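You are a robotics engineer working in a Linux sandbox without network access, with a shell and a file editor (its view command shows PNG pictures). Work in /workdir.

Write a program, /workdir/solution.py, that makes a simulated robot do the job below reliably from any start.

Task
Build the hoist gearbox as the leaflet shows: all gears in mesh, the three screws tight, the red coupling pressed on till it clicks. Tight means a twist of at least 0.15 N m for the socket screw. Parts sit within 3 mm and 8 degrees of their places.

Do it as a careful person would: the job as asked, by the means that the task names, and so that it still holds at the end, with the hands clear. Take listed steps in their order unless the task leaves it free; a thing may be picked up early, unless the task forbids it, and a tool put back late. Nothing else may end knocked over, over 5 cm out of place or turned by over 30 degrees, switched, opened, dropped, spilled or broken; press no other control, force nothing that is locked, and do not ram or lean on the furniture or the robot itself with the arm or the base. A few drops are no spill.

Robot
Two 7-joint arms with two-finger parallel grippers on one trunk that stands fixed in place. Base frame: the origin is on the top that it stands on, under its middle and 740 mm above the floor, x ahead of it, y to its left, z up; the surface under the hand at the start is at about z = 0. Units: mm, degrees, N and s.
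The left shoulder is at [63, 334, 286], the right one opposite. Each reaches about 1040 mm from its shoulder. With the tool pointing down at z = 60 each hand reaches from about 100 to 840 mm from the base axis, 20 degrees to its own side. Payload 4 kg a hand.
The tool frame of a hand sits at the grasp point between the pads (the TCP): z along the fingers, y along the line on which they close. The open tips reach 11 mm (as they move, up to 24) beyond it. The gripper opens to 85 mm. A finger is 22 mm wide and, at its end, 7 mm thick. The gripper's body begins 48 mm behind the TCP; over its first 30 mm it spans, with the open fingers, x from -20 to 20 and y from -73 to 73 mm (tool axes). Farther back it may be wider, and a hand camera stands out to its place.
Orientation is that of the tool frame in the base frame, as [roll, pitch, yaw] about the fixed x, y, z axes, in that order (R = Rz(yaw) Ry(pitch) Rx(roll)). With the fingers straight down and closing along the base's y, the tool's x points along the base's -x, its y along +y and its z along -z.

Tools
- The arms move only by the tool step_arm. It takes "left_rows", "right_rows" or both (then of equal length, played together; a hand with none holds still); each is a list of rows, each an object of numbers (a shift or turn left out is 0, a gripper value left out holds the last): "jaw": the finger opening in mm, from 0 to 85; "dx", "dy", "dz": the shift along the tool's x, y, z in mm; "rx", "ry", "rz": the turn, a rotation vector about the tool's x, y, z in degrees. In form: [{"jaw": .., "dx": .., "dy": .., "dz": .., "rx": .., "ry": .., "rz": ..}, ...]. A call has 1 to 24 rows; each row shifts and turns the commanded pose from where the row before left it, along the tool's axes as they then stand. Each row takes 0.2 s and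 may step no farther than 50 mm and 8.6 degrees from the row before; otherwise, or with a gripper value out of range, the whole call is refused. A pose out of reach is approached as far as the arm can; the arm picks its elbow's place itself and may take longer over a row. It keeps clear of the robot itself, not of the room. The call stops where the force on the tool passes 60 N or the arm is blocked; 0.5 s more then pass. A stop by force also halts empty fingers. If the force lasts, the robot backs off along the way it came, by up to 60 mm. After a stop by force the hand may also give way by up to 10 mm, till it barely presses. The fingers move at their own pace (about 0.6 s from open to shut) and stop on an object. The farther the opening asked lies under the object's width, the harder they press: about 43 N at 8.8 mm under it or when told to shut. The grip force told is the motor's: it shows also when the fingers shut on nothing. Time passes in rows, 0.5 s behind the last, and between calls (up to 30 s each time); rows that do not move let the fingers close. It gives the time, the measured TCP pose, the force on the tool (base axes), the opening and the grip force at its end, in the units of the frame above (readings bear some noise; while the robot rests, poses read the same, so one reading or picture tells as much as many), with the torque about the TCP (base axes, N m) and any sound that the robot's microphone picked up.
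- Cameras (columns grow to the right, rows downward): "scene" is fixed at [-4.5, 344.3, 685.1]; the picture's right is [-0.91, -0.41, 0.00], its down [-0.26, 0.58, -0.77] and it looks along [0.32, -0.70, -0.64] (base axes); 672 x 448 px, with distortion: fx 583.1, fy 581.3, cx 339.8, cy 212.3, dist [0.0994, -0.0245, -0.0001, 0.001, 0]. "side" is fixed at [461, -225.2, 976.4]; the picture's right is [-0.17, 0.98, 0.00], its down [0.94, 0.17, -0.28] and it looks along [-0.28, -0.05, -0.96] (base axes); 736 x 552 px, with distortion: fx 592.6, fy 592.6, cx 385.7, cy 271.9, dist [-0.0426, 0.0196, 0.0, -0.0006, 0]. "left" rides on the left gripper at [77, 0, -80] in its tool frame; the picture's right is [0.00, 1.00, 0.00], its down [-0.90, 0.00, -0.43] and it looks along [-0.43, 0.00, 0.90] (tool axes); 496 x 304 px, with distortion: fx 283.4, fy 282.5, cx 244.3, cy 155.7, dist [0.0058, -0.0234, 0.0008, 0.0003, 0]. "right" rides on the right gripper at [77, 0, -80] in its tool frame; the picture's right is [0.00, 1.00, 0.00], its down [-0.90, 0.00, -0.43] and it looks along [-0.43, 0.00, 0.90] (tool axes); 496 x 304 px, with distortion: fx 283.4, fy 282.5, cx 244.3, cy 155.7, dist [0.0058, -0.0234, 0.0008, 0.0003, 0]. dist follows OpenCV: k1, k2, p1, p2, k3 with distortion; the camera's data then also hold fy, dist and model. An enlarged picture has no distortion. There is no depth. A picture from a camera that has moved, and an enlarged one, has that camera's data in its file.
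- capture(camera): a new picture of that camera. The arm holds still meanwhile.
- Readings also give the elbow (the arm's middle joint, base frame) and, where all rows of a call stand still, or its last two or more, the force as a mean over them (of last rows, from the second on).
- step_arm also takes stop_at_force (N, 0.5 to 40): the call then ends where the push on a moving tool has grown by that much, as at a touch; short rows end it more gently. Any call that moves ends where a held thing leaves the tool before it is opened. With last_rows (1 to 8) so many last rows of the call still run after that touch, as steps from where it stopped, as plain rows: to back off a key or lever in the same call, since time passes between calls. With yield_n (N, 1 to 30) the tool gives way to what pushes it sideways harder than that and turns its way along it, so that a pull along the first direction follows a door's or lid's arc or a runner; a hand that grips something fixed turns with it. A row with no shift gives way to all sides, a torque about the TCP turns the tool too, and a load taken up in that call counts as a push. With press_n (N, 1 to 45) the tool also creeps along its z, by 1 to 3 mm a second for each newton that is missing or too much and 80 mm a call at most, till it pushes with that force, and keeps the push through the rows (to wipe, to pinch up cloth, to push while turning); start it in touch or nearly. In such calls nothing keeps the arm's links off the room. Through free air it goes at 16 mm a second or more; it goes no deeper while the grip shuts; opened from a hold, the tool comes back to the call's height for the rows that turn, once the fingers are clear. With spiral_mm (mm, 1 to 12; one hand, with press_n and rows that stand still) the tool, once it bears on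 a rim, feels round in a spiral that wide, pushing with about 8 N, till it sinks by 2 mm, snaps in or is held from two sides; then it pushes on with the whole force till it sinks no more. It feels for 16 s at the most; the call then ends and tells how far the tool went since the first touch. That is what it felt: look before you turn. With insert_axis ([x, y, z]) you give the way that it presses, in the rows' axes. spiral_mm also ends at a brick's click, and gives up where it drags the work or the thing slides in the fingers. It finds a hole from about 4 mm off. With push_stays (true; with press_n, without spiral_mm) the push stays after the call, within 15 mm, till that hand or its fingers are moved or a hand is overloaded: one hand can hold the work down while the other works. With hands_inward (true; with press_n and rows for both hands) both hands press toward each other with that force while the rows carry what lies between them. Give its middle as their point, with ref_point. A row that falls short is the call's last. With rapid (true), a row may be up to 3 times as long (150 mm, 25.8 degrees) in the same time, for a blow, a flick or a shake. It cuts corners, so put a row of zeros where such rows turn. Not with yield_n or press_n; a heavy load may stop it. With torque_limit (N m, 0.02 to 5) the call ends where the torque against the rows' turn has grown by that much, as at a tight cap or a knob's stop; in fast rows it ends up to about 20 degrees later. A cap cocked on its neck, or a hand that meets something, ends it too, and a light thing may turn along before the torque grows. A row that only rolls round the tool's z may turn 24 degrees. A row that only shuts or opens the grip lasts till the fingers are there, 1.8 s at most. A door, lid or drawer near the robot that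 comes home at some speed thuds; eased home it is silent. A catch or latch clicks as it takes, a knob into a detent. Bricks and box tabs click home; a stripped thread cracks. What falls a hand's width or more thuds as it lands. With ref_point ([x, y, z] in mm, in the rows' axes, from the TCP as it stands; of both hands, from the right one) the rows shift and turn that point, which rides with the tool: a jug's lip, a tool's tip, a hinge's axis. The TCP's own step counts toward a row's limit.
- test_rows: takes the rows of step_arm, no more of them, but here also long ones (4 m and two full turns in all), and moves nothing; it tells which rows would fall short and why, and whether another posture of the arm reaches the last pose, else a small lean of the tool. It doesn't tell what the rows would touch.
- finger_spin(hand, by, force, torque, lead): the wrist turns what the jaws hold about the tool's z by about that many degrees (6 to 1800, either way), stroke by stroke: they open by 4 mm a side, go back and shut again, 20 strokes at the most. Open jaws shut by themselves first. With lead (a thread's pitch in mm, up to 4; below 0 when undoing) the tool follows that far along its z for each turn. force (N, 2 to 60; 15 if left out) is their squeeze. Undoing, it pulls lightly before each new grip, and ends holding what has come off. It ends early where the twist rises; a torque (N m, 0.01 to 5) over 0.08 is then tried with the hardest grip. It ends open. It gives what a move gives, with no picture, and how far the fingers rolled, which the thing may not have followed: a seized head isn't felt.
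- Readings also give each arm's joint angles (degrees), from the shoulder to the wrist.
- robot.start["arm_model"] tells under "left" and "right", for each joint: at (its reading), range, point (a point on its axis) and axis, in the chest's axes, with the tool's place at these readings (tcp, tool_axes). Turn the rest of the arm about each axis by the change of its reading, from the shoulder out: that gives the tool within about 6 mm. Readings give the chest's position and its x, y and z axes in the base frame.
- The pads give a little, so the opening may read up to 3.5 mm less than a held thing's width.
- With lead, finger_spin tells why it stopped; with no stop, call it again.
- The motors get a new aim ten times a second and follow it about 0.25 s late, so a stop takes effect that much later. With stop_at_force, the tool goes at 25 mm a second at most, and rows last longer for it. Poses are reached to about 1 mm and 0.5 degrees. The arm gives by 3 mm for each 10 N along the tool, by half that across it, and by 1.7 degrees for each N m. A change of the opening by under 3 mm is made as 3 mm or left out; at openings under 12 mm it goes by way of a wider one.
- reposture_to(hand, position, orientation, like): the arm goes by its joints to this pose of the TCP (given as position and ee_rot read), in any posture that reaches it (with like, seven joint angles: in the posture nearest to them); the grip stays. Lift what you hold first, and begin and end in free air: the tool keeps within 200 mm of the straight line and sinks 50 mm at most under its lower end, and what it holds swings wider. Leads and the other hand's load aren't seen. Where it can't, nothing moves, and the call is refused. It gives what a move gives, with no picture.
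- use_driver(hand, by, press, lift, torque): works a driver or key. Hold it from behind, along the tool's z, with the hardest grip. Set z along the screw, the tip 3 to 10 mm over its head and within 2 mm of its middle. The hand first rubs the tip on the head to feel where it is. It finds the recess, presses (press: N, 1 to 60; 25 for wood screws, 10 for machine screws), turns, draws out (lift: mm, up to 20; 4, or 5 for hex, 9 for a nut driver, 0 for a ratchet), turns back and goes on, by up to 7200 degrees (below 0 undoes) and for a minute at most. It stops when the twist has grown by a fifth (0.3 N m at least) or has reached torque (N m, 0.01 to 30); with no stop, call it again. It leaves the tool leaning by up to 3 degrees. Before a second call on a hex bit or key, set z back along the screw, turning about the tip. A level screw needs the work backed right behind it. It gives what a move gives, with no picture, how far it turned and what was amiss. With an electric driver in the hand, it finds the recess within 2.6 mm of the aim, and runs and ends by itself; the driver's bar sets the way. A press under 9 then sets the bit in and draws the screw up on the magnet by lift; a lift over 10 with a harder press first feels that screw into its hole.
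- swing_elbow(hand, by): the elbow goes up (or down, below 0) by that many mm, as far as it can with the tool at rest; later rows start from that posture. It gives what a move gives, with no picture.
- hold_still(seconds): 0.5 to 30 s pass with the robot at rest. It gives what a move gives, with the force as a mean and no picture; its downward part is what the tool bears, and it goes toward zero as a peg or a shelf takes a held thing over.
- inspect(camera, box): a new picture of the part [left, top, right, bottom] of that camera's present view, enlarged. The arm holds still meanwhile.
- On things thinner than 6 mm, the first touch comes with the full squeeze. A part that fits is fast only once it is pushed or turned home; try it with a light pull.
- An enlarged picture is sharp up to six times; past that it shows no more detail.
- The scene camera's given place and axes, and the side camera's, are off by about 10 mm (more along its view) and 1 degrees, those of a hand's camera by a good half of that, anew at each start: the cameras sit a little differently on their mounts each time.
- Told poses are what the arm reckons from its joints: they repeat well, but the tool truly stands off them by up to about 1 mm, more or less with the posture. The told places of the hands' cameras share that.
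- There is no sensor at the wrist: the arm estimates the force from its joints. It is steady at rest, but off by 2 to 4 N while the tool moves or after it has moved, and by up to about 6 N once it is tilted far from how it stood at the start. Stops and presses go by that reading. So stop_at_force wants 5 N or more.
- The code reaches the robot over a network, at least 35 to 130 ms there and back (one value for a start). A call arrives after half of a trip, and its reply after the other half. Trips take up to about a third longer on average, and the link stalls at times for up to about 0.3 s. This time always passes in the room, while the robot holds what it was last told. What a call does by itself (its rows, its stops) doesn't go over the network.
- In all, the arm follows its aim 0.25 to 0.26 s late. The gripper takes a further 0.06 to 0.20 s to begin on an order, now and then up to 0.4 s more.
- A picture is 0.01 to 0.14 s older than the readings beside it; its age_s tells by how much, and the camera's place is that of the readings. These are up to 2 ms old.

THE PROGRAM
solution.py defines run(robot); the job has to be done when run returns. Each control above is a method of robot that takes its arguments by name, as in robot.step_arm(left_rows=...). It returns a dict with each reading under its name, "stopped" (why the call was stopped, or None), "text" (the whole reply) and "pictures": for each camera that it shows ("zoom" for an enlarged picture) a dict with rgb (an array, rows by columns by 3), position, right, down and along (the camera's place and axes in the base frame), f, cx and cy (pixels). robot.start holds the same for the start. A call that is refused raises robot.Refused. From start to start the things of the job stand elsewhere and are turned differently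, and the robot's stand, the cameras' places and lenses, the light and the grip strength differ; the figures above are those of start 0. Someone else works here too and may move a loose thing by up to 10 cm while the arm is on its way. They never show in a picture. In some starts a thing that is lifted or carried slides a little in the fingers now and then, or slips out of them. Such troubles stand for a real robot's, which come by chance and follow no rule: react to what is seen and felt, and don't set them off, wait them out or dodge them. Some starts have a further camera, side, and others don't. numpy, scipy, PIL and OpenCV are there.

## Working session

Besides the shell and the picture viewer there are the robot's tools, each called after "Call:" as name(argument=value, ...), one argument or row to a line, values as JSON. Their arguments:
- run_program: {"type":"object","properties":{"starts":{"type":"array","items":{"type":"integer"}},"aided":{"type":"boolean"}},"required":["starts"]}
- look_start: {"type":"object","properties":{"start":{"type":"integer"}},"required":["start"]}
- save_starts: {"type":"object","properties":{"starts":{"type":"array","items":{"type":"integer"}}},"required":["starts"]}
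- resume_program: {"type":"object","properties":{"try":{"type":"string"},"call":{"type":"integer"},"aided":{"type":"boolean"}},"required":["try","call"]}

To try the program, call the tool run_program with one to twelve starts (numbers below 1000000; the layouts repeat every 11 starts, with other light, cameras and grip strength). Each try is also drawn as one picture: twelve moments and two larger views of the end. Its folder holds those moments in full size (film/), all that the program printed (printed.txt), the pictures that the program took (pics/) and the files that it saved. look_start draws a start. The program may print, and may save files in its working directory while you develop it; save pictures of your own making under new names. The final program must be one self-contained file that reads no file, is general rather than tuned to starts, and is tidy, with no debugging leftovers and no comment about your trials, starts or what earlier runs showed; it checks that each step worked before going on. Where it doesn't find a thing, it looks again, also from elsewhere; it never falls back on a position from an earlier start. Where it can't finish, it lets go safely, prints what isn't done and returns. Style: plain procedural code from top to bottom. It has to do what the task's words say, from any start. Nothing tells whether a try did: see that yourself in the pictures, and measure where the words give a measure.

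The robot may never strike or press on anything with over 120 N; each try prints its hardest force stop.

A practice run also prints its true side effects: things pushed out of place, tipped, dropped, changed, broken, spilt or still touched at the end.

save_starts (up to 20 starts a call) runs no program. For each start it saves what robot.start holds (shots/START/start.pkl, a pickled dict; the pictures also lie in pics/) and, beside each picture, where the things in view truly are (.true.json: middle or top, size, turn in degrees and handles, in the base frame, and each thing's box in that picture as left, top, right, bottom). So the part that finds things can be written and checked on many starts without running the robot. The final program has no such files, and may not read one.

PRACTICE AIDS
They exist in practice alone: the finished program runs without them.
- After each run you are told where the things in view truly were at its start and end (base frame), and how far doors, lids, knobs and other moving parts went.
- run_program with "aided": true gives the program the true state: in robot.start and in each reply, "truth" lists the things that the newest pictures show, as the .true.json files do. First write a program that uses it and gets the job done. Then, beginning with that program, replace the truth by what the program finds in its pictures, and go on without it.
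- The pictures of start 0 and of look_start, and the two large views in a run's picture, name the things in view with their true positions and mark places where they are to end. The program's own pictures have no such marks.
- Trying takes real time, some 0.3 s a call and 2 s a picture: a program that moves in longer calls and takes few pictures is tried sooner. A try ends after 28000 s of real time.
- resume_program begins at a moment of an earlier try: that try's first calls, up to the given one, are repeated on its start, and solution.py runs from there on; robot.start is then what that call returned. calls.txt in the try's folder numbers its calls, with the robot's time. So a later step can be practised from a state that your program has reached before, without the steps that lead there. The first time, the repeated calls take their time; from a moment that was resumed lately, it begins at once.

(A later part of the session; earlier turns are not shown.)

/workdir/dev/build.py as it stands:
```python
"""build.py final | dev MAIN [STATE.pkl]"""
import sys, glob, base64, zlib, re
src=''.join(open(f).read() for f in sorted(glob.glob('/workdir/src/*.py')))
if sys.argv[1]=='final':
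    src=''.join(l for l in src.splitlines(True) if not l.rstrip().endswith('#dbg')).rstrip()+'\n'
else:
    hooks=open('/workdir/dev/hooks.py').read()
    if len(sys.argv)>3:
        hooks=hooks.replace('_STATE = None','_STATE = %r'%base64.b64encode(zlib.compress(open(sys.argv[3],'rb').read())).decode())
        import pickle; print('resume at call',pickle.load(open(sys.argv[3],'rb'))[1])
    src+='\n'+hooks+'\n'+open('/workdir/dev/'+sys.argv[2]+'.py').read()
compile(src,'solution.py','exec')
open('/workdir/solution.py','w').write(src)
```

```bash
cd /workdir && cut -c1-220 runs/047_start2094/log.txt | head -120
```

```text
[309 t484] seated planet 0 0.20 [-0.35  0.2  -0.92] [-0.03  0.    5.63]
[313 t487] examine screw 2 0.21 [230.5  -77.67  10.  ] -0.00 True
[316 t494] examine planet 4 0.94 [ 203.81 -389.2    -0.24] -13.91 True
[317 t494] examine coupling 5 0.64 [ 150.06 -469.6    -0.15] 0.13 True
[318 t494] examine sun 6 0.82 [ 207.35 -499.29   -0.14] -17.34 True
[321 t500] examine screw 8 0.17 [ 210.91 -388.25    9.99] 0.00 True
[332 t523] examine cover 13 0.77 [ 390.29 -270.51   -0.13] -0.00 True
[333 t523] examine screw 14 0.61 [ 395.07 -115.53   10.  ] 0.00 True
[334 t523] examine screw 15 0.79 [394.99 -75.48  10.04] -0.00 True
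[335 t523] examine screw 16 0.77 [394.96 -35.48  10.  ] 0.00 True
[341 t534] identify planet 19 [255.43 -90.76  28.  ] [('planet', 0.97, 42), ('planet', 0.96, 42), ('planet', 0.92, 42), ('planet', 0.73, 63)]
[343 t566] identify planet 20 [235.3  -70.53  35.49] [('planet', 0.98, 42), ('planet', 0.98, 42), ('planet', 0.98, 42), ('planet', 0.52, 75)]
[345 t594] measured planet 21 0.98 [236.58 -66.02  28.61] -15.12 42.48
[347 t600] examine planet 22 0.93 [237.03 -66.11  28.6 ] -15.07 True
[350 t604] grip planet lean 4.43 twist 10.57 off [-0.8   0.38  0.38] [-0.85  0.26  0.09] 41.20
[354 t616] push 8 True [ 320.97 -399.95    2.53] [-1.3, 1.5, 1.2]
[359 t623] examine planet 23 0.99 [ 321.91 -400.64   -0.43] -107.31 True
[362 t628] grip planet lean 0.00 twist -2.22 off [ 0.23 -0.22 -0.76] [ 0.33 -0.25 -0.86] 41.60
[365 t634] in hand planet 24 0.99 [-0.6   0.5  -0.18] [-0.05 -0.08 -0.08]
[370 t641] over [0.07 0.14 0.35] [ 0.2  -0.11  0.15]
[371 t643] push 8 False [238.69 -61.51  26.45] [-0.3, -2.1, -0.2]
[374 t645] seated planet 25 1.00 [-0.36  0.28 -0.12] [ -0.05  -0.   -41.83]
[377 t652] push 30 True [238.6 -60.7  56. ] [-0.5, -0.7, 2.1]
[377 t652] pressed planet 0.14
[379 t653] seated planet 26 0.99 [ 0.33  0.25 -0.67] [ -0.15  -0.14 -41.87]
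[379 t653] CHECKPOINT planet2 call 379
[384 t669] examine planet 27 0.99 [ 203.3  -389.08   -0.55] -14.06 True
[387 t673] grip planet lean 20.00 twist 2.27 off [-0.59  0.15 -0.25] [ 0.09 -0.28 -1.03] 41.60
[391 t683] push 8 False [ 320.8  -399.62   -0.75] [-1.4, -0.4, 0.9]
[396 t689] examine planet 28 0.99 [ 320.83 -400.45   -0.41] -9.74 True
[399 t694] grip planet lean 0.00 twist -0.63 off [-0.34  0.36 -0.15] [-0.44  0.38 -0.45] 41.60
[402 t700] in hand planet 29 0.98 [-1.18  0.97 -0.2 ] [-0.01 -0.06  0.  ]
[406 t706] over [0.02 0.04 0.29] [0.01 0.11 0.14]
[407 t707] push 8 False [ 238.6  -120.34   28.49] [-1.9, -1.7, 5.3]
[409 t709] push 12 False [ 238.67 -120.4    26.59] [-2.9, -2.3, 11.9]
[413 t713] seated planet 30 1.00 [-0.05  0.05 10.46] [-0.02  0.07 54.64]
[417 t720] push 30 True [ 238.8 -120.2   56.2] [-1.5, -0.3, 1.4]
[417 t720] pressed planet 0.34
[419 t721] seated planet 31 1.00 [-0.05  0.04 -0.13] [-0.08  0.13 54.77]
[419 t721] CHECKPOINT planet3 call 419
[419 t721] sun phases [ 1.03 -0.23 -0.79]
[421 t726] examine sun 32 0.78 [ 207.23 -499.31   -0.2 ] -17.42 True
[424 t732] grip sun lean 10.00 twist 1.66 off [ 0.04 -0.93  1.13] [ 0.51 -0.74  0.85] 14.10
[428 t740] push 8 False [ 322.08 -400.27   -0.01] [-1.1, -0.5, 2.7]
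[432 t745] examine sun 33 0.79 [ 321.55 -400.53   -0.1 ] 9.96 True
[435 t751] grip sun lean 0.00 twist -4.64 off [-0.43  0.13  0.28] [-0.4   0.22  0.18] 14.10
[438 t757] in hand sun 34 0.64 [ 0.27  0.92 -0.05] [-0.02  0.09  0.88]
[442 t763] over [-0.04  0.02 -0.04] [ 0.01 -0.29 -0.  ]
[443 t764] push 8 True [255.49 -90.05  30.16] [0.0, -0.5, 1.3]
[444 t768] push 38 True [256.29 -89.71  16.96] [2.0, 1.2, -1.1]
[447 t771] seated sun 35 0.82 [-0.08  0.05 -1.38] [ 0.11  0.03 81.44]
[447 t771] CHECKPOINT sun1 call 447
[449 t774] examine cover 36 0.74 [ 390.13 -270.59    0.18] -0.04 True
[453 t781] grip cover lean 0.00 twist 49.73 off [-0.32  0.27  0.03] [-0.2   0.08  0.33] 38.00
[456 t786] in hand cover 37 0.78 [0.6  0.72 0.06] [ 0.01  0.28 -0.32]
[459 t790] over [ 0.07  0.24 -0.19] [-0.29  0.02 -0.18]
[461 t798] push 8 False [255.2  -90.52  15.71] [-1.8, -1.0, -1.9]
[464 t801] seated cover 38 0.70 [-0.01  0.61  0.16] [  0.13  -0.19 -60.28]
[464 t801] CHECKPOINT cover1 call 464
[467 t808] examine screw 39 0.90 [395.31 -36.07  10.02] 0.00 True
[470 t812] grip screw lean 0.00 twist -1.25 off [-0.1  -0.33 -0.08] [ 0.05 -0.21 -0.38] 12.70
[473 t815] in hand screw 40 0.84 [ 0.02  0.09 -0.  ] [-0.03  0.12  0.  ]
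[475 t818] over [-0.06 -0.01 -0.17] [-0.01 -0.26  0.34]
[476 t820] push 8 False [296.57 -18.8   23.92] [-1.9, 0.0, 3.0]
[479 t822] seated screw 41 0.87 [ 0.06 -0.07  7.47] [ 0.07 -0.   -4.2 ]
[490 t887] seated screw 42 0.95 [ 0.14 -0.17  2.96] [ 0.06 -0.06 -4.2 ]
[501 t954] seated screw 43 0.96 [-0.24  0.3   0.32] [ 0.03 -0.06 -4.2 ]
[507 t975] seated screw 44 0.94 [ 0.1  -0.12  0.07] [ 0.03 -0.06 -4.2 ]
[532 t997] twists 0.03 [ 0.08 -0.04 -0.08 -0.05  0.03  0.31  0.4   0.38  0.26  0.36]
[533 t999] CHECKPOINT screw1 call 533
[535 t1000] examine screw 45 0.91 [395.48 -75.83  10.02] -0.00 True
[538 t1004] grip screw lean 0.00 twist 2.78 off [-0.65 -0.88  0.21] [-0.65 -0.88  0.01] 12.70
[542 t1011] in hand screw 46 0.65 [0.2  0.38 0.01] [0.01 0.03 0.  ]
[548 t1022] over [-0.   -0.05 -0.38] [-0.11 -0.07  0.34]
[549 t1024] push 8 True [172.02 -89.58  25.32] [-2.9, 1.6, 0.5]
[550 t1025] push 8 True [172.02 -89.58  25.32] [-2.9, 1.7, 0.4]
[553 t1028] seated screw 47 0.90 [0.39 1.1  7.23] [ -0.01   0.02 116.1 ]
[564 t1095] seated screw 48 0.90 [-0.05 -0.12  3.08] [  0.05   0.11 116.1 ]
[575 t1163] seated screw 49 0.92 [ 0.02  0.08 -0.04] [  0.02   0.02 116.1 ]
[580 t1182] seated screw 50 0.94 [ 0.01  0.05 -0.12] [  0.05  -0.02 116.1 ]
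[605 t1204] twists -0.09 [ 0.28  0.34  0.3   0.12  0.08  0.04 -0.07 -0.09  0.13  0.41]
[606 t1206] CHECKPOINT screw2 call 606
[610 t1213] examine screw 51 0.86 [ 395.25 -115.81   10.02] 0.00 True
[613 t1217] grip screw lean 0.00 twist -2.56 off [-0.04 -0.09 -0.29] [-0.09 -0.   -0.29] 13.10
[616 t1222] in hand screw 52 0.70 [0.17 0.61 0.  ] [0.04 0.11 0.  ]
[620 t1228] over [-0.1  -0.29 -0.19] [-0.21 -0.05 -0.16]
[621 t1229] push 8 False [ 296.03 -162.42   23.74] [-3.0, 2.9, 2.9]
[624 t1232] seated screw 53 0.83 [-0.72 -0.12  7.98] [  -0.05   -0.09 -114.2 ]
[635 t1299] seated screw 54 0.87 [0.05 0.01 3.73] [  -0.05   -0.11 -114.2 ]
[646 t1364] seated screw 55 0.92 [0.01 0.01 0.45] [  -0.03   -0.13 -114.2 ]
[652 t1388] seated screw 56 0.91 [-0.23 -0.03  0.84] [  -0.02   -0.05 -114.2 ]
[677 t1411] twists -0.08 [-0.07  0.07  0.32  0.41  0.28  0.17  0.23  0.18  0.06  0.17]
[678 t1412] CHECKPOINT screw3 call 678
[681 t1416] examine coupling 57 0.79 [ 149.44 -468.89   -0.33] 0.47 True
[684 t1422] grip coupling lean 20.00 twist -2.53 off [-0.7  -0.5   0.08] [-0.74 -0.36 -0.12] 29.60
[687 t1429] push 8 True [ 329.97 -330.42   -0.44] [-1.9, -1.4, -0.1]
[691 t1433] examine coupling 58 0.79 [ 329.89 -331.19   -0.24] 59.75 True
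[694 t1439] grip coupling lean 0.00 twist -0.03 off [ 0.31  0.11 -0.04] [ 0.51  0.31 -0.14] 29.60
[697 t1444] in hand coupling 59 0.76 [-0.58  1.08 -0.03] [-0.11 -0.02  0.33]
[699 t1447] over [ 0.13 -0.23 -0.32] [-0.11  0.05 -0.24]
[700 t1449] push 8 False [255.8  -90.82  81.98] [-2.4, -2.3, 6.6]
[702 t1451] push 12 False [255.8  -90.72  80.68] [-3.3, -2.4, 12.0]
[706 t1455] seated coupling 60 0.77 [-0.13  0.06  4.61] [ -0.07   0.11 120.  ]
[709 t1462] push 40 True [255.7 -90.3 128.9] [-0.9, 0.8, 1.5]
[709 t1462] pressed coupling 0.17
[710 t1463] CHECKPOINT coupling1 call 710
```

View /workdir/runs/047_start2094/film.png

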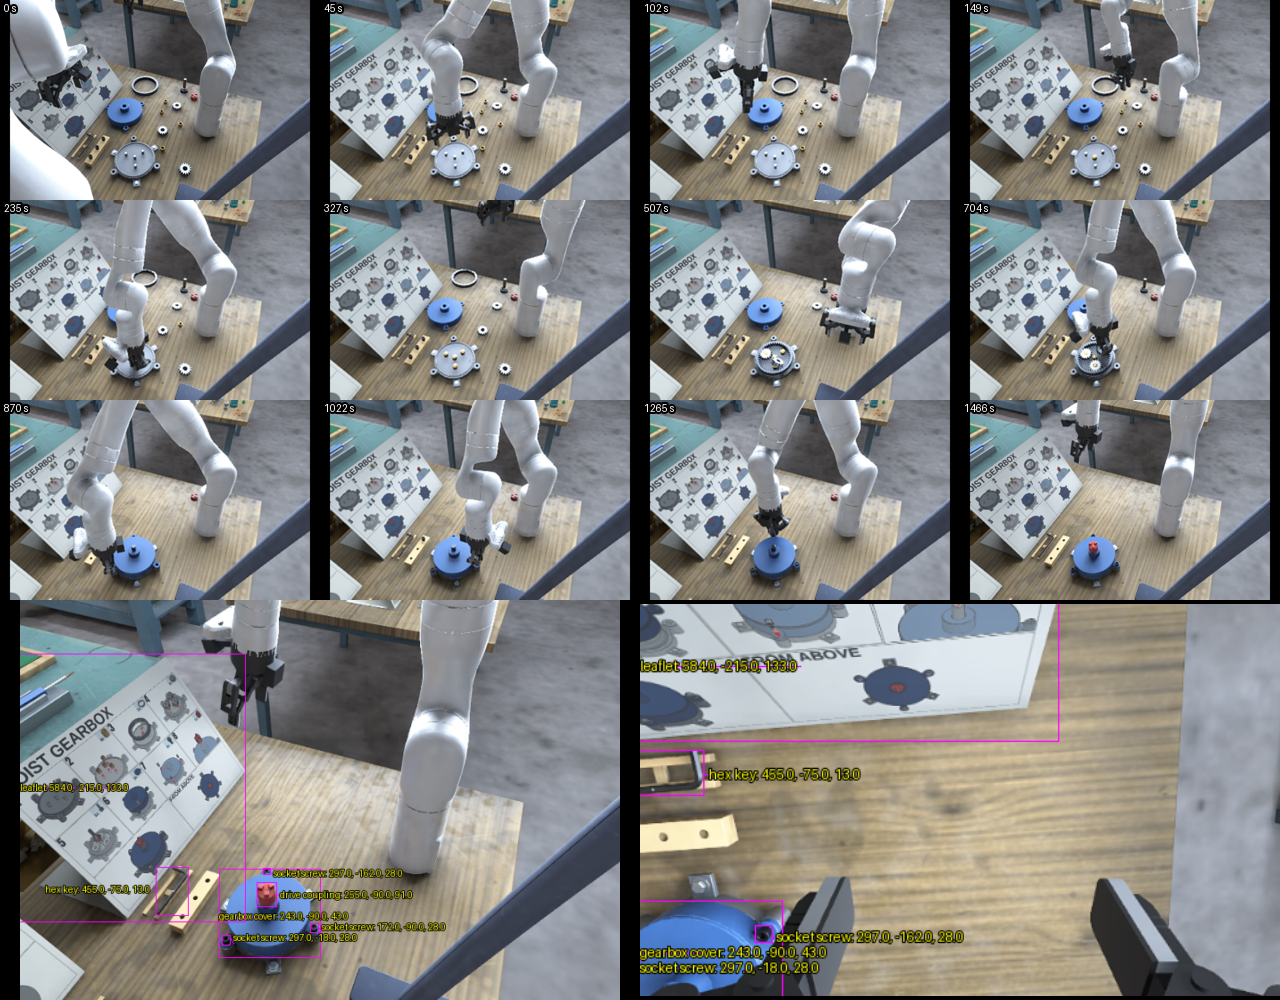

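```bash
cd /workdir && rm -rf v/src_047 && cp -r src v/src_047 && python3 dev/build.py dev t_all
```

```text
(no output)
```

Call:
run_program(
  starts=[93,94,95,96,97,98,99,100,101,102,103,104],
)

```text
start 93: the program ran to its end; ended at 1384 s after 639 calls; force stops 0; side effects: none; picture: runs/048_start93/film.png
truly, at the start (base frame, mm): bronze bush middle [217.0, -247.0, 8.0], turned -73.0 degrees; bronze bush middle [254.0, -261.0, 8.0], turned -115.0 degrees; bronze bush middle [192.0, -202.0, 8.0], turned -95.0 degrees; bronze bush middle [198.0, -395.0, 8.0], turned -95.0 degrees; planet gear middle [59.0, -104.0, 8.0], turned -76.0 degrees; planet gear middle [101.0, -235.0, 8.0], turned -91.0 degrees; planet gear middle [210.0, -333.0, 8.0], turned -65.0 degrees; sun gear shaft middle [91.0, -422.0, 38.0], turned -119.0 degrees; ring gear middle [403.0, -467.0, 9.0], turned -89.0 degrees; gearbox cover middle [384.0, -280.0, 27.0], turned -30.0 degrees; socket screw middle [395.0, -35.0, 22.0], turned -90.0 degrees; socket screw middle [395.0, -75.0, 22.0], turned -90.0 degrees; socket screw middle [395.0, -115.0, 22.0], turned -90.0 degrees; drive coupling middle [237.0, -497.0, 15.0], turned -65.0 degrees; leaflet middle [584.0, -215.0, 133.0], turned -90.0 degrees; hex key middle [455.0, -75.0, 13.0], turned -90.0 degrees
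truly, at the end (base frame, mm): bronze bush middle [238.0, -60.0, 24.0], turned -25.0 degrees; bronze bush middle [255.0, -90.0, 24.0], turned -99.0 degrees; bronze bush middle [289.0, -90.0, 24.0], turned -98.0 degrees; bronze bush middle [238.0, -119.0, 24.0], turned -24.0 degrees; planet gear middle [290.0, -90.0, 24.0], turned -62.0 degrees; planet gear middle [238.0, -119.0, 24.0], turned -111.0 degrees; planet gear middle [238.0, -60.0, 24.0], turned -15.0 degrees; sun gear shaft middle [256.0, -90.0, 54.0], turned 16.0 degrees; ring gear middle [255.0, -89.0, 25.0], turned -14.0 degrees; gearbox cover middle [244.0, -89.0, 43.0], turned -91.0 degrees; socket screw middle [297.0, -18.0, 28.0], turned -86.0 degrees; socket screw middle [172.0, -90.0, 28.0], turned 28.0 degrees; socket screw middle [297.0, -162.0, 28.0], turned 161.0 degrees; drive coupling middle [256.0, -90.0, 91.0], turned 0.0 degrees; leaflet middle [584.0, -215.0, 133.0], turned -90.0 degrees; hex key middle [455.0, -75.0, 13.0], turned -90.0 degrees
The gearbox is built.
1372 49

start 94: the program ran to its end; ended at 1655 s after 789 calls; force stops 0; side effects: none; picture: runs/048_start94/film.png
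truly, at the start (base frame, mm): bronze bush middle [220.0, -187.0, 8.0], turned -61.0 degrees; bronze bush middle [212.0, -313.0, 8.0], turned -87.0 degrees; bronze bush middle [217.0, -274.0, 8.0], turned -80.0 degrees; bronze bush middle [157.0, -269.0, 8.0], turned -55.0 degrees; planet gear middle [76.0, -102.0, 8.0], turned -121.0 degrees; planet gear middle [117.0, -191.0, 8.0], turned -41.0 degrees; planet gear middle [182.0, -363.0, 8.0], turned -98.0 degrees; sun gear shaft middle [193.0, -501.0, 38.0], turned -89.0 degrees; ring gear middle [361.0, -486.0, 9.0], turned -90.0 degrees; gearbox cover middle [384.0, -280.0, 27.0], turned -30.0 degrees; socket screw middle [395.0, -35.0, 22.0], turned -90.0 degrees; socket screw middle [395.0, -75.0, 22.0], turned -90.0 degrees; socket screw middle [395.0, -115.0, 22.0], turned -90.0 degrees; drive coupling middle [155.0, -424.0, 15.0], turned -107.0 degrees; hex key middle [455.0, -75.0, 13.0], turned -90.0 degrees; leaflet middle [584.0, -215.0, 133.0], turned -90.0 degrees
truly, at the end (base frame, mm): bronze bush middle [255.0, -90.0, 24.0], turned -135.0 degrees; bronze bush middle [238.0, -61.0, 24.0], turned -27.0 degrees; bronze bush middle [289.0, -90.0, 24.0], turned -57.0 degrees; bronze bush middle [238.0, -119.0, 24.0], turned -34.0 degrees; planet gear middle [289.0, -90.0, 25.0], turned -135.0 degrees; planet gear middle [238.0, -60.0, 24.0], turned -17.0 degrees; planet gear middle [238.0, -119.0, 24.0], turned -40.0 degrees; sun gear shaft middle [255.0, -90.0, 54.0], turned -12.0 degrees; ring gear middle [256.0, -90.0, 25.0], turned -6.0 degrees; gearbox cover middle [243.0, -90.0, 43.0], turned -90.0 degrees; socket screw middle [296.0, -18.0, 28.0], turned -90.0 degrees; socket screw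 middle [172.0, -90.0, 28.0], turned 30.0 degrees; socket screw middle [297.0, -162.0, 28.0], turned 162.0 degrees; drive coupling middle [255.0, -90.0, 90.0], turned -119.0 degrees; leaflet middle [584.0, -215.0, 133.0], turned -90.0 degrees; hex key middle [455.0, -75.0, 13.0], turned -90.0 degrees
The gearbox is built.
1655 241

start 95: the program ran to its end; ended at 1335 s after 659 calls; force stops 0; side effects: none; picture: runs/048_start95/film.png
truly, at the start (base frame, mm): bronze bush middle [175.0, -223.0, 8.0], turned -116.0 degrees; bronze bush middle [251.0, -205.0, 8.0], turned -97.0 degrees; bronze bush middle [247.0, -307.0, 8.0], turned -115.0 degrees; bronze bush middle [280.0, -409.0, 8.0], turned -111.0 degrees; planet gear middle [111.0, -146.0, 8.0], turned -67.0 degrees; planet gear middle [187.0, -302.0, 8.0], turned -44.0 degrees; planet gear middle [171.0, -409.0, 8.0], turned -54.0 degrees; sun gear shaft middle [81.0, -452.0, 38.0], turned -71.0 degrees; ring gear middle [402.0, -449.0, 9.0], turned -88.0 degrees; gearbox cover middle [384.0, -280.0, 27.0], turned -30.0 degrees; socket screw middle [395.0, -35.0, 22.0], turned -90.0 degrees; socket screw middle [395.0, -75.0, 22.0], turned -90.0 degrees; socket screw middle [395.0, -115.0, 22.0], turned -90.0 degrees; drive coupling middle [238.0, -455.0, 15.0], turned -119.0 degrees; hex key middle [455.0, -75.0, 13.0], turned -90.0 degrees; leaflet middle [584.0, -215.0, 133.0], turned -90.0 degrees
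truly, at the end (base frame, mm): bronze bush middle [238.0, -120.0, 24.0], turned -106.0 degrees; bronze bush middle [289.0, -90.0, 24.0], turned -86.0 degrees; bronze bush middle [238.0, -61.0, 24.0], turned -53.0 degrees; bronze bush middle [255.0, -90.0, 24.0], turned -47.0 degrees; planet gear middle [289.0, -90.0, 24.0], turned -159.0 degrees; planet gear middle [238.0, -120.0, 24.0], turned -14.0 degrees; planet gear middle [238.0, -60.0, 24.0], turned 33.0 degrees; sun gear shaft middle [255.0, -90.0, 54.0], turned 48.0 degrees; ring gear middle [256.0, -90.0, 25.0], turned -14.0 degrees; gearbox cover middle [243.0, -90.0, 43.0], turned -90.0 degrees; socket screw middle [296.0, -18.0, 28.0], turned -85.0 degrees; socket screw middle [172.0, -90.0, 28.0], turned 27.0 degrees; socket screw middle [297.0, -162.0, 28.0], turned 162.0 degrees; drive coupling middle [255.0, -90.0, 91.0], turned 2.0 degrees; leaflet middle [584.0, -215.0, 133.0], turned -90.0 degrees; hex key middle [455.0, -75.0, 13.0], turned -90.0 degrees
The gearbox is built.
1276 77

start 96: the program ran to its end; ended at 1432 s after 739 calls; force stops 0; side effects: none; picture: runs/048_start96/film.png
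truly, at the start (base frame, mm): bronze bush middle [347.0, -148.0, 8.0], turned -74.0 degrees; bronze bush middle [261.0, -264.0, 8.0], turned -118.0 degrees; bronze bush middle [166.0, -335.0, 8.0], turned -62.0 degrees; bronze bush middle [230.0, -303.0, 8.0], turned -108.0 degrees; planet gear middle [106.0, -127.0, 8.0], turned -97.0 degrees; planet gear middle [70.0, -235.0, 8.0], turned -65.0 degrees; planet gear middle [165.0, -266.0, 8.0], turned -57.0 degrees; sun gear shaft middle [201.0, -507.0, 38.0], turned -101.0 degrees; ring gear middle [360.0, -459.0, 9.0], turned -89.0 degrees; gearbox cover middle [384.0, -280.0, 27.0], turned -30.0 degrees; socket screw middle [395.0, -35.0, 22.0], turned -90.0 degrees; socket screw middle [395.0, -75.0, 22.0], turned -90.0 degrees; socket screw middle [395.0, -115.0, 22.0], turned -90.0 degrees; drive coupling middle [208.0, -438.0, 15.0], turned -87.0 degrees; hex key middle [455.0, -75.0, 13.0], turned -90.0 degrees; leaflet middle [588.0, -230.0, 133.0], turned -90.0 degrees
truly, at the end (base frame, mm): bronze bush middle [255.0, -90.0, 24.0], turned -63.0 degrees; bronze bush middle [289.0, -90.0, 24.0], turned -79.0 degrees; bronze bush middle [238.0, -119.0, 24.0], turned 28.0 degrees; bronze bush middle [238.0, -61.0, 24.0], turned -5.0 degrees; planet gear middle [289.0, -90.0, 24.0], turned -135.0 degrees; planet gear middle [239.0, -119.0, 24.0], turned -110.0 degrees; planet gear middle [238.0, -61.0, 24.0], turned -61.0 degrees; sun gear shaft middle [255.0, -90.0, 54.0], turned -12.0 degrees; ring gear middle [255.0, -91.0, 25.0], turned -14.0 degrees; gearbox cover middle [243.0, -90.0, 43.0], turned -90.0 degrees; socket screw middle [296.0, -18.0, 28.0], turned -104.0 degrees; socket screw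 middle [172.0, -90.0, 28.0], turned 7.0 degrees; socket screw middle [297.0, -162.0, 28.0], turned 128.0 degrees; drive coupling middle [255.0, -90.0, 91.0], turned 2.0 degrees; leaflet middle [588.0, -230.0, 133.0], turned -90.0 degrees; hex key middle [455.0, -75.0, 13.0], turned -90.0 degrees
The gearbox is built.
1387 118

start 97: the program ran to its end; ended at 1271 s after 616 calls; force stops 0; side effects: none; picture: runs/048_start97/film.png
truly, at the start (base frame, mm): bronze bush middle [260.0, -233.0, 8.0], turned -93.0 degrees; bronze bush middle [207.0, -280.0, 8.0], turned -85.0 degrees; bronze bush middle [259.0, -332.0, 8.0], turned -60.0 degrees; bronze bush middle [259.0, -412.0, 8.0], turned -93.0 degrees; planet gear middle [129.0, -220.0, 8.0], turned -85.0 degrees; planet gear middle [201.0, -204.0, 8.0], turned -84.0 degrees; planet gear middle [178.0, -330.0, 8.0], turned -76.0 degrees; sun gear shaft middle [92.0, -451.0, 38.0], turned -113.0 degrees; ring gear middle [363.0, -491.0, 9.0], turned -90.0 degrees; gearbox cover middle [384.0, -280.0, 27.0], turned -30.0 degrees; socket screw middle [395.0, -35.0, 22.0], turned -90.0 degrees; socket screw middle [395.0, -75.0, 22.0], turned -90.0 degrees; socket screw middle [395.0, -115.0, 22.0], turned -90.0 degrees; drive coupling middle [204.0, -419.0, 15.0], turned -58.0 degrees; hex key middle [455.0, -75.0, 13.0], turned -90.0 degrees; thrust washer middle [420.0, 145.0, 12.0], turned -90.0 degrees
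truly, at the end (base frame, mm): bronze bush middle [255.0, -90.0, 24.0], turned -83.0 degrees; bronze bush middle [238.0, -119.0, 24.0], turned -56.0 degrees; bronze bush middle [238.0, -61.0, 24.0], turned 20.0 degrees; bronze bush middle [289.0, -90.0, 24.0], turned -34.0 degrees; planet gear middle [238.0, -60.0, 24.0], turned -87.0 degrees; planet gear middle [288.0, -90.0, 24.0], turned -87.0 degrees; planet gear middle [238.0, -119.0, 24.0], turned -38.0 degrees; ring gear middle [256.0, -90.0, 25.0], turned -5.0 degrees; gearbox cover middle [244.0, -90.0, 43.0], turned -90.0 degrees; socket screw middle [297.0, -18.0, 28.0], turned -93.0 degrees; socket screw middle [172.0, -90.0, 28.0], turned 28.0 degrees; socket screw middle [297.0, -162.0, 28.0], turned 160.0 degrees; drive coupling middle [256.0, -89.0, 91.0], turned 1.0 degrees; leaflet middle [584.0, -215.0, 133.0], turned -90.0 degrees; hex key middle [455.0, -75.0, 13.0], turned -90.0 degrees; brake disc middle [390.0, 530.0, 10.0], turned -70.0 degrees
The gearbox is built.
1243 48

start 98: the program ran to its end; ended at 1429 s after 654 calls; force stops 0; side effects: none; picture: runs/048_start98/film.png
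truly, at the start (base frame, mm): bronze bush middle [262.0, -236.0, 8.0], turned -71.0 degrees; bronze bush middle [235.0, -284.0, 8.0], turned -80.0 degrees; bronze bush middle [260.0, -327.0, 8.0], turned -88.0 degrees; bronze bush middle [220.0, -380.0, 8.0], turned -100.0 degrees; planet gear middle [208.0, -218.0, 8.0], turned -73.0 degrees; planet gear middle [131.0, -242.0, 8.0], turned -57.0 degrees; planet gear middle [174.0, -323.0, 8.0], turned -59.0 degrees; sun gear shaft middle [109.0, -415.0, 38.0], turned -123.0 degrees; ring gear middle [360.0, -448.0, 9.0], turned -91.0 degrees; gearbox cover middle [384.0, -280.0, 27.0], turned -30.0 degrees; socket screw middle [395.0, -35.0, 22.0], turned -90.0 degrees; socket screw middle [395.0, -75.0, 22.0], turned -90.0 degrees; socket screw middle [395.0, -115.0, 22.0], turned -90.0 degrees; drive coupling middle [245.0, -471.0, 15.0], turned -54.0 degrees; hex key middle [455.0, -75.0, 13.0], turned -90.0 degrees; thrust washer middle [420.0, 145.0, 12.0], turned -90.0 degrees
truly, at the end (base frame, mm): bronze bush middle [255.0, -90.0, 24.0], turned -33.0 degrees; bronze bush middle [238.0, -61.0, 24.0], turned 30.0 degrees; bronze bush middle [289.0, -90.0, 24.0], turned -12.0 degrees; bronze bush middle [238.0, -119.0, 24.0], turned -20.0 degrees; planet gear middle [288.0, -90.0, 24.0], turned -62.0 degrees; planet gear middle [238.0, -119.0, 24.0], turned -62.0 degrees; planet gear middle [238.0, -61.0, 24.0], turned -15.0 degrees; sun gear shaft middle [254.0, -90.0, 54.0], turned -12.0 degrees; ring gear middle [256.0, -90.0, 25.0], turned -14.0 degrees; gearbox cover middle [243.0, -90.0, 43.0], turned -91.0 degrees; socket screw middle [297.0, -18.0, 28.0], turned -91.0 degrees; socket screw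 middle [172.0, -90.0, 28.0], turned 25.0 degrees; socket screw middle [297.0, -162.0, 28.0], turned 156.0 degrees; drive coupling middle [255.0, -90.0, 91.0], turned 1.0 degrees; leaflet middle [584.0, -195.0, 133.0], turned -90.0 degrees; hex key middle [455.0, -75.0, 13.0], turned -90.0 degrees
The gearbox is built.
1410 123

start 99: the program ran to its end; ended at 1340 s after 661 calls; force stops 0; side effects: none; picture: runs/048_start99/film.png
truly, at the start (base frame, mm): bronze bush middle [171.0, -205.0, 8.0], turned -59.0 degrees; bronze bush middle [225.0, -207.0, 8.0], turned -126.0 degrees; bronze bush middle [214.0, -304.0, 8.0], turned -116.0 degrees; bronze bush middle [222.0, -260.0, 8.0], turned -102.0 degrees; planet gear middle [136.0, -145.0, 8.0], turned -75.0 degrees; planet gear middle [135.0, -263.0, 8.0], turned -94.0 degrees; planet gear middle [179.0, -367.0, 8.0], turned -65.0 degrees; sun gear shaft middle [210.0, -486.0, 38.0], turned -81.0 degrees; ring gear middle [371.0, -463.0, 9.0], turned -82.0 degrees; gearbox cover middle [384.0, -280.0, 27.0], turned -30.0 degrees; socket screw middle [395.0, -35.0, 22.0], turned -90.0 degrees; socket screw middle [395.0, -75.0, 22.0], turned -90.0 degrees; socket screw middle [395.0, -115.0, 22.0], turned -90.0 degrees; drive coupling middle [266.0, -501.0, 15.0], turned -87.0 degrees; hex key middle [455.0, -75.0, 13.0], turned -90.0 degrees; leaflet middle [584.0, -215.0, 133.0], turned -90.0 degrees
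truly, at the end (base frame, mm): bronze bush middle [238.0, -61.0, 24.0], turned 1.0 degrees; bronze bush middle [255.0, -90.0, 24.0], turned -87.0 degrees; bronze bush middle [238.0, -119.0, 24.0], turned -37.0 degrees; bronze bush middle [289.0, -90.0, 24.0], turned 56.0 degrees; planet gear middle [289.0, -90.0, 24.0], turned -88.0 degrees; planet gear middle [238.0, -119.0, 24.0], turned -88.0 degrees; planet gear middle [238.0, -60.0, 24.0], turned 8.0 degrees; sun gear shaft middle [255.0, -89.0, 54.0], turned 21.0 degrees; ring gear middle [255.0, -90.0, 25.0], turned -6.0 degrees; gearbox cover middle [244.0, -90.0, 43.0], turned -90.0 degrees; socket screw middle [296.0, -18.0, 28.0], turned -112.0 degrees; socket screw middle [172.0, -90.0, 28.0], turned 27.0 degrees; socket screw middle [297.0, -162.0, 28.0], turned 155.0 degrees; drive coupling middle [255.0, -89.0, 91.0], turned 1.0 degrees; leaflet middle [584.0, -215.0, 133.0], turned -90.0 degrees; hex key middle [455.0, -75.0, 13.0], turned -90.0 degrees
The gearbox is built.
1328 88

start 100: the program ran to its end; ended at 1357 s after 619 calls; force stops 0; side effects: none; picture: runs/048_start100/film.png
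truly, at the start (base frame, mm): bronze bush middle [334.0, -156.0, 8.0], turned -100.0 degrees; bronze bush middle [215.0, -190.0, 8.0], turned -82.0 degrees; bronze bush middle [132.0, -347.0, 8.0], turned -104.0 degrees; bronze bush middle [252.0, -342.0, 8.0], turned -84.0 degrees; planet gear middle [159.0, -160.0, 8.0], turned -67.0 degrees; planet gear middle [216.0, -269.0, 8.0], turned -93.0 degrees; planet gear middle [112.0, -250.0, 8.0], turned -92.0 degrees; sun gear shaft middle [188.0, -477.0, 38.0], turned -126.0 degrees; ring gear middle [383.0, -460.0, 9.0], turned -93.0 degrees; gearbox cover middle [384.0, -280.0, 27.0], turned -30.0 degrees; socket screw middle [395.0, -35.0, 22.0], turned -90.0 degrees; socket screw middle [395.0, -75.0, 22.0], turned -90.0 degrees; socket screw middle [395.0, -115.0, 22.0], turned -90.0 degrees; drive coupling middle [267.0, -500.0, 15.0], turned -84.0 degrees; leaflet middle [584.0, -215.0, 133.0], turned -90.0 degrees; hex key middle [455.0, -75.0, 13.0], turned -90.0 degrees
truly, at the end (base frame, mm): bronze bush middle [255.0, -90.0, 24.0], turned -109.0 degrees; bronze bush middle [289.0, -90.0, 24.0], turned -75.0 degrees; bronze bush middle [238.0, -119.0, 24.0], turned -53.0 degrees; bronze bush middle [238.0, -61.0, 24.0], turned -24.0 degrees; planet gear middle [289.0, -90.0, 24.0], turned -88.0 degrees; planet gear middle [238.0, -60.0, 24.0], turned -64.0 degrees; planet gear middle [238.0, -119.0, 24.0], turned -112.0 degrees; sun gear shaft middle [255.0, -90.0, 54.0], turned -41.0 degrees; ring gear middle [256.0, -89.0, 25.0], turned -14.0 degrees; gearbox cover middle [261.0, -100.0, 43.0], turned 31.0 degrees; socket screw middle [296.0, -18.0, 28.0], turned -92.0 degrees; socket screw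 middle [172.0, -90.0, 28.0], turned 4.0 degrees; socket screw middle [296.0, -162.0, 28.0], turned 151.0 degrees; drive coupling middle [255.0, -90.0, 90.0], turned 2.0 degrees; leaflet middle [584.0, -215.0, 133.0], turned -90.0 degrees; hex key middle [455.0, -75.0, 13.0], turned -90.0 degrees
The gearbox is built.
1420 161

start 101: the program ran to its end; ended at 2070 s after 874 calls; force stops 0; side effects: none; picture: runs/048_start101/film.png
truly, at the start (base frame, mm): bronze bush middle [252.0, -228.0, 8.0], turned -101.0 degrees; bronze bush middle [144.0, -215.0, 8.0], turned -67.0 degrees; bronze bush middle [233.0, -333.0, 8.0], turned -88.0 degrees; bronze bush middle [231.0, -376.0, 8.0], turned -120.0 degrees; planet gear middle [77.0, -105.0, 8.0], turned -89.0 degrees; planet gear middle [199.0, -222.0, 8.0], turned -66.0 degrees; planet gear middle [181.0, -320.0, 8.0], turned -72.0 degrees; sun gear shaft middle [125.0, -476.0, 38.0], turned -109.0 degrees; ring gear middle [377.0, -463.0, 9.0], turned -103.0 degrees; gearbox cover middle [384.0, -280.0, 27.0], turned -30.0 degrees; socket screw middle [395.0, -35.0, 22.0], turned -90.0 degrees; socket screw middle [395.0, -75.0, 22.0], turned -90.0 degrees; socket screw middle [395.0, -115.0, 22.0], turned -90.0 degrees; drive coupling middle [232.0, -488.0, 15.0], turned -81.0 degrees; hex key middle [455.0, -75.0, 13.0], turned -90.0 degrees; thrust washer middle [420.0, 145.0, 12.0], turned -90.0 degrees
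truly, at the end (base frame, mm): bronze bush middle [255.0, -90.0, 24.0], turned -51.0 degrees; bronze bush middle [238.0, -119.0, 24.0], turned -39.0 degrees; bronze bush middle [289.0, -90.0, 24.0], turned -47.0 degrees; bronze bush middle [238.0, -60.0, 24.0], turned -40.0 degrees; planet gear middle [289.0, -90.0, 24.0], turned -110.0 degrees; planet gear middle [238.0, -60.0, 24.0], turned -39.0 degrees; planet gear middle [238.0, -119.0, 24.0], turned -39.0 degrees; sun gear shaft middle [255.0, -90.0, 54.0], turned 16.0 degrees; ring gear middle [255.0, -89.0, 25.0], turned -22.0 degrees; gearbox cover middle [244.0, -89.0, 43.0], turned -90.0 degrees; socket screw middle [296.0, -18.0, 28.0], turned -90.0 degrees; socket screw middle [172.0, -90.0, 28.0], turned 8.0 degrees; socket screw middle [297.0, -162.0, 28.0], turned 127.0 degrees; drive coupling middle [255.0, -90.0, 91.0], turned 1.0 degrees; leaflet middle [586.0, -206.0, 133.0], turned -89.0 degrees; hex key middle [455.0, -75.0, 13.0], turned -90.0 degrees
The gearbox is built.
2000 403

start 102: the program ran to its end; ended at 1202 s after 594 calls; force stops 0; side effects: none; picture: runs/048_start102/film.png
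truly, at the start (base frame, mm): bronze bush middle [174.0, -243.0, 8.0], turned -89.0 degrees; bronze bush middle [212.0, -237.0, 8.0], turned -118.0 degrees; bronze bush middle [209.0, -318.0, 8.0], turned -92.0 degrees; bronze bush middle [258.0, -355.0, 8.0], turned -75.0 degrees; planet gear middle [106.0, -130.0, 8.0], turned -117.0 degrees; planet gear middle [125.0, -206.0, 8.0], turned -84.0 degrees; planet gear middle [144.0, -302.0, 8.0], turned -91.0 degrees; sun gear shaft middle [69.0, -458.0, 38.0], turned -94.0 degrees; ring gear middle [401.0, -485.0, 9.0], turned -94.0 degrees; gearbox cover middle [384.0, -280.0, 27.0], turned -30.0 degrees; socket screw middle [395.0, -35.0, 22.0], turned -90.0 degrees; socket screw middle [395.0, -75.0, 22.0], turned -90.0 degrees; socket screw middle [395.0, -115.0, 22.0], turned -90.0 degrees; drive coupling middle [275.0, -441.0, 15.0], turned -73.0 degrees; leaflet middle [584.0, -215.0, 133.0], turned -90.0 degrees; hex key middle [455.0, -75.0, 13.0], turned -90.0 degrees
truly, at the end (base frame, mm): bronze bush middle [238.0, -119.0, 24.0], turned -87.0 degrees; bronze bush middle [289.0, -90.0, 24.0], turned -105.0 degrees; bronze bush middle [238.0, -60.0, 24.0], turned -12.0 degrees; bronze bush middle [255.0, -90.0, 24.0], turned -9.0 degrees; planet gear middle [289.0, -90.0, 24.0], turned -159.0 degrees; planet gear middle [238.0, -61.0, 24.0], turned -63.0 degrees; planet gear middle [238.0, -120.0, 24.0], turned -87.0 degrees; sun gear shaft middle [255.0, -90.0, 54.0], turned 48.0 degrees; ring gear middle [256.0, -90.0, 25.0], turned -14.0 degrees; gearbox cover middle [244.0, -90.0, 43.0], turned -90.0 degrees; socket screw middle [297.0, -18.0, 28.0], turned -90.0 degrees; socket screw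 middle [172.0, -90.0, 28.0], turned 31.0 degrees; socket screw middle [296.0, -162.0, 28.0], turned 147.0 degrees; drive coupling middle [255.0, -90.0, 91.0], turned 1.0 degrees; leaflet middle [584.0, -215.0, 133.0], turned -90.0 degrees; hex key middle [455.0, -75.0, 13.0], turned -90.0 degrees
The gearbox is built.
1145 45

start 103: the program ran to its end; ended at 1227 s after 608 calls; force stops 0; side effects: none; picture: runs/048_start103/film.png
truly, at the start (base frame, mm): bronze bush middle [182.0, -167.0, 8.0], turned -115.0 degrees; bronze bush middle [158.0, -299.0, 8.0], turned -71.0 degrees; bronze bush middle [252.0, -332.0, 8.0], turned -69.0 degrees; bronze bush middle [259.0, -395.0, 8.0], turned -102.0 degrees; planet gear middle [83.0, -121.0, 8.0], turned -54.0 degrees; planet gear middle [212.0, -243.0, 8.0], turned -83.0 degrees; planet gear middle [204.0, -389.0, 8.0], turned -62.0 degrees; sun gear shaft middle [207.0, -499.0, 38.0], turned -78.0 degrees; ring gear middle [386.0, -459.0, 9.0], turned -94.0 degrees; gearbox cover middle [384.0, -280.0, 27.0], turned -30.0 degrees; socket screw middle [395.0, -35.0, 22.0], turned -90.0 degrees; socket screw middle [395.0, -75.0, 22.0], turned -90.0 degrees; socket screw middle [395.0, -115.0, 22.0], turned -90.0 degrees; drive coupling middle [150.0, -469.0, 15.0], turned -119.0 degrees; hex key middle [455.0, -75.0, 13.0], turned -90.0 degrees; thrust washer middle [420.0, 145.0, 12.0], turned -90.0 degrees
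truly, at the end (base frame, mm): bronze bush middle [289.0, -90.0, 24.0], turned -95.0 degrees; bronze bush middle [238.0, -119.0, 24.0], turned 18.0 degrees; bronze bush middle [238.0, -61.0, 24.0], turned 1.0 degrees; bronze bush middle [255.0, -90.0, 24.0], turned -41.0 degrees; planet gear middle [289.0, -90.0, 24.0], turned -87.0 degrees; planet gear middle [239.0, -60.0, 24.0], turned -64.0 degrees; planet gear middle [239.0, -119.0, 24.0], turned 8.0 degrees; ring gear middle [256.0, -90.0, 25.0], turned -14.0 degrees; gearbox cover middle [244.0, -90.0, 43.0], turned -90.0 degrees; socket screw middle [296.0, -18.0, 28.0], turned -88.0 degrees; socket screw middle [172.0, -90.0, 28.0], turned 10.0 degrees; socket screw middle [297.0, -162.0, 28.0], turned 142.0 degrees; drive coupling middle [255.0, -89.0, 91.0], turned 0.0 degrees; leaflet middle [584.0, -215.0, 133.0], turned -90.0 degrees; hex key middle [455.0, -75.0, 13.0], turned -90.0 degrees; wheel hub middle [400.0, 345.0, 34.0], turned -90.0 degrees
The gearbox is built.
1211 45

start 104: the program ran to its end; ended at 1263 s after 609 calls; force stops 0; side effects: none; picture: runs/048_start104/film.png
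truly, at the start (base frame, mm): bronze bush middle [217.0, -247.0, 8.0], turned -73.0 degrees; bronze bush middle [254.0, -261.0, 8.0], turned -115.0 degrees; bronze bush middle [192.0, -202.0, 8.0], turned -95.0 degrees; bronze bush middle [198.0, -395.0, 8.0], turned -95.0 degrees; planet gear middle [59.0, -104.0, 8.0], turned -76.0 degrees; planet gear middle [101.0, -235.0, 8.0], turned -91.0 degrees; planet gear middle [210.0, -333.0, 8.0], turned -65.0 degrees; sun gear shaft middle [91.0, -422.0, 38.0], turned -119.0 degrees; ring gear middle [403.0, -467.0, 9.0], turned -89.0 degrees; gearbox cover middle [384.0, -280.0, 27.0], turned -30.0 degrees; socket screw middle [395.0, -35.0, 22.0], turned -90.0 degrees; socket screw middle [395.0, -75.0, 22.0], turned -90.0 degrees; socket screw middle [395.0, -115.0, 22.0], turned -90.0 degrees; drive coupling middle [237.0, -497.0, 15.0], turned -65.0 degrees; hex key middle [455.0, -75.0, 13.0], turned -90.0 degrees; leaflet middle [584.0, -215.0, 133.0], turned -90.0 degrees
truly, at the end (base frame, mm): bronze bush middle [238.0, -61.0, 24.0], turned -36.0 degrees; bronze bush middle [255.0, -90.0, 24.0], turned -97.0 degrees; bronze bush middle [289.0, -90.0, 24.0], turned -97.0 degrees; bronze bush middle [238.0, -119.0, 24.0], turned -18.0 degrees; planet gear middle [289.0, -90.0, 24.0], turned -62.0 degrees; planet gear middle [238.0, -119.0, 24.0], turned -110.0 degrees; planet gear middle [239.0, -60.0, 24.0], turned -14.0 degrees; sun gear shaft middle [255.0, -90.0, 54.0], turned -15.0 degrees; ring gear middle [255.0, -90.0, 25.0], turned -14.0 degrees; gearbox cover middle [243.0, -90.0, 43.0], turned -90.0 degrees; socket screw middle [297.0, -18.0, 28.0], turned -91.0 degrees; socket screw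 middle [172.0, -90.0, 28.0], turned 24.0 degrees; socket screw middle [297.0, -162.0, 28.0], turned 156.0 degrees; drive coupling middle [255.0, -89.0, 91.0], turned -1.0 degrees; leaflet middle [584.0, -215.0, 133.0], turned -90.0 degrees; hex key middle [455.0, -75.0, 13.0], turned -90.0 degrees
The gearbox is built.
1248 46
```

```bash
cd /workdir; for d in runs/048_*; do echo "== $d"; grep -E "RETRY|DROPPED|SHOVE|twists" $d/log.txt | cut -c1-170; done
```

```text
== runs/048_start100
[325 t537] RETRY it has slid in the fingers
[447 t863] twists -0.04 [ 0.03  0.04 -0.13 -0.23  0.08  0.37  0.38  0.4   0.33  0.3 ]
[518 t1072] twists -0.01 [ 0.41  0.4   0.32  0.3   0.17  0.04 -0.01 -0.01 -0.04  0.11]
[598 t1319] twists -0.01 [-0.11 -0.18 -0.28  0.02  0.35  0.44  0.4   0.32  0.26  0.23]
== runs/048_start101
[433 t795] twists -0.11 [ 0.05 -0.1  -0.03 -0.04  0.27  0.48  0.39  0.3   0.32  0.18]
[506 t997] twists -0.10 [ 0.46  0.36  0.31  0.21  0.15  0.03 -0.05 -0.1   0.05  0.26]
[515 t1013] RETRY it slipped out of the fingers
[515 t1013] DROPPED screw [ 344.7 -143.1   99.6]
[648 t1585] RETRY a screw was not found
[781 t1928] twists -0.09 [ 0.15  0.16  0.11  0.19  0.02 -0.01 -0.   -0.14  0.03  0.27]
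[811 t1971] twists -0.07 [ 0.29  0.07  0.15  0.12  0.09 -0.    0.02 -0.06 -0.06  0.25]
[841 t2013] twists -0.09 [ 0.28  0.24  0.13  0.01  0.09  0.02  0.04 -0.16 -0.14  0.16]
== runs/048_start102
[420 t752] twists -0.05 [0.13 0.02 0.02 0.   0.22 0.36 0.28 0.37 0.34 0.16]
[490 t954] twists -0.07 [ 0.06  0.01  0.02 -0.06  0.15  0.36  0.32  0.27  0.26  0.24]
[560 t1148] twists -0.06 [ 0.16  0.   -0.01 -0.07  0.16  0.32  0.39  0.32  0.27  0.28]
== runs/048_start103
[440 t786] twists -0.04 [ 0.01  0.09 -0.17  0.09  0.45  0.51  0.36  0.26  0.39  0.3 ]
[510 t989] twists 0.01 [ 0.37  0.2   0.29  0.17  0.11  0.01 -0.03 -0.09  0.07  0.43]
[577 t1175] twists -0.04 [ 0.15  0.07 -0.   -0.02 -0.02 -0.02  0.33  0.34  0.37  0.21]
== runs/048_start104
[439 t805] twists 0.08 [-0.01 -0.05 -0.03 -0.1   0.13  0.41  0.44  0.36  0.35  0.2 ]
[508 t1013] twists -0.03 [ 0.13  0.13  0.05 -0.04 -0.12  0.15  0.43  0.36  0.41  0.24]
[576 t1206] twists -0.07 [-0.06 -0.23 -0.01  0.41  0.49  0.44  0.45  0.23  0.26  0.18]
== runs/048_start93
[463 t897] twists -0.06 [-0.04 -0.06 -0.12  0.1   0.41  0.42  0.37  0.33  0.21  0.21]
[534 t1109] twists -0.06 [-0.01  0.14  0.04 -0.01  0.18  0.4   0.41  0.37  0.32  0.31]
[604 t1323] twists -0.02 [-0.07 -0.03  0.2   0.48  0.26  0.27  0.11  0.18  0.13  0.1 ]
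== runs/048_start94
[224 t344] RETRY it slipped out of the fingers
[224 t344] DROPPED planet [ 331.6 -327.9   96.4]
[299 t488] RETRY it slipped out of the fingers
[299 t488] DROPPED planet [ 151.7 -206.2   93.2]
[518 t946] twists -0.03 [ 0.11  0.15 -0.11 -0.04  0.32  0.34  0.39  0.38  0.27  0.28]
[589 t1147] twists 0.04 [ 0.03 -0.02 -0.11 -0.07  0.21  0.39  0.34  0.21  0.16  0.21]
[660 t1348] twists 0.05 [-0.18  0.12  0.43  0.4   0.37  0.3   0.23  0.18  0.12  0.15]
[678 t1381] RETRY the hand did not get to its place (None)
[680 t1386] RETRY the hand did not get to its place (None)
[736 t1527] RETRY it slipped out of the fingers
[736 t1527] DROPPED coupling [ 323.  -307.5   60. ]
== runs/048_start95
[212 t316] RETRY it slipped out of the fingers
[212 t316] DROPPED planet [ 137.2 -151.2   92.9]
[483 t872] twists -0.04 [-0.    0.01 -0.    0.3   0.31  0.29  0.31  0.28  0.21  0.27]
[554 t1079] twists -0.06 [ 0.09  0.03 -0.04 -0.09  0.05  0.36  0.43  0.37  0.24  0.37]
[625 t1277] twists -0.09 [-0.01  0.18  0.32  0.37  0.31  0.29  0.23  0.27  0.18  0.16]
== runs/048_start96
[106 t157] RETRY it slipped out of the fingers
[106 t157] DROPPED bush [286.9 -90.9  94.4]
[348 t550] RETRY it slipped out of the fingers
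[348 t550] DROPPED planet [ 325.7 -379.8   95.8]
[563 t990] twists -0.06 [ 0.11  0.16  0.08  0.01 -0.07 -0.08 -0.09  0.26  0.43  0.45]
[635 t1186] twists 0.07 [ 0.34  0.09  0.11  0.09 -0.01 -0.04 -0.08 -0.16 -0.12  0.19]
[706 t1376] twists 0.04 [ 0.23  0.24  0.16  0.15  0.06  0.04 -0.09 -0.1  -0.18  0.17]
== runs/048_start97
[442 t800] twists 0.06 [ 0.02  0.03 -0.01 -0.06 -0.05  0.17  0.39  0.32  0.26  0.25]
[514 t1006] twists 0.05 [ 0.17  0.08  0.01 -0.1   0.11  0.38  0.41  0.36  0.26  0.26]
[584 t1217] twists 0.06 [-0.12 -0.06  0.3   0.47  0.31  0.22  0.15  0.25  0.16 -0.02]
== runs/048_start98
[201 t325] RETRY it is no longer where it was
[467 t887] twists -0.00 [ 0.09 -0.01 -0.   -0.1   0.15  0.48  0.46  0.36  0.29  0.25]
[536 t1094] twists -0.05 [ 0.15  0.14  0.02 -0.16 -0.09  0.3   0.49  0.49  0.46  0.43]
[606 t1313] twists -0.02 [-0.11 -0.25  0.01  0.31  0.42  0.34  0.24  0.13  0.2   0.07]
[625 t1345] RETRY it slipped out of the fingers
[625 t1345] DROPPED coupling [ 329.7 -331.1   85.9]
== runs/048_start99
[102 t157] RETRY it slipped out of the fingers
[102 t157] DROPPED bush [ 276.8 -220.7   95.8]
[483 t863] twists -0.12 [ 0.35  0.27  0.26  0.16  0.03  0.09 -0.11 -0.04 -0.08  0.29]
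[553 t1065] twists -0.06 [ 0.1  -0.14 -0.05 -0.16 -0.04  0.38  0.31  0.36  0.3   0.31]
[623 t1263] twists 0.03 [-0.07 -0.11 -0.06  0.34  0.56  0.45  0.34  0.29  0.33  0.32]
[631 t1276] RETRY it slipped out of the fingers
[631 t1276] DROPPED coupling [ 322.9 -388.3   75.2]
```

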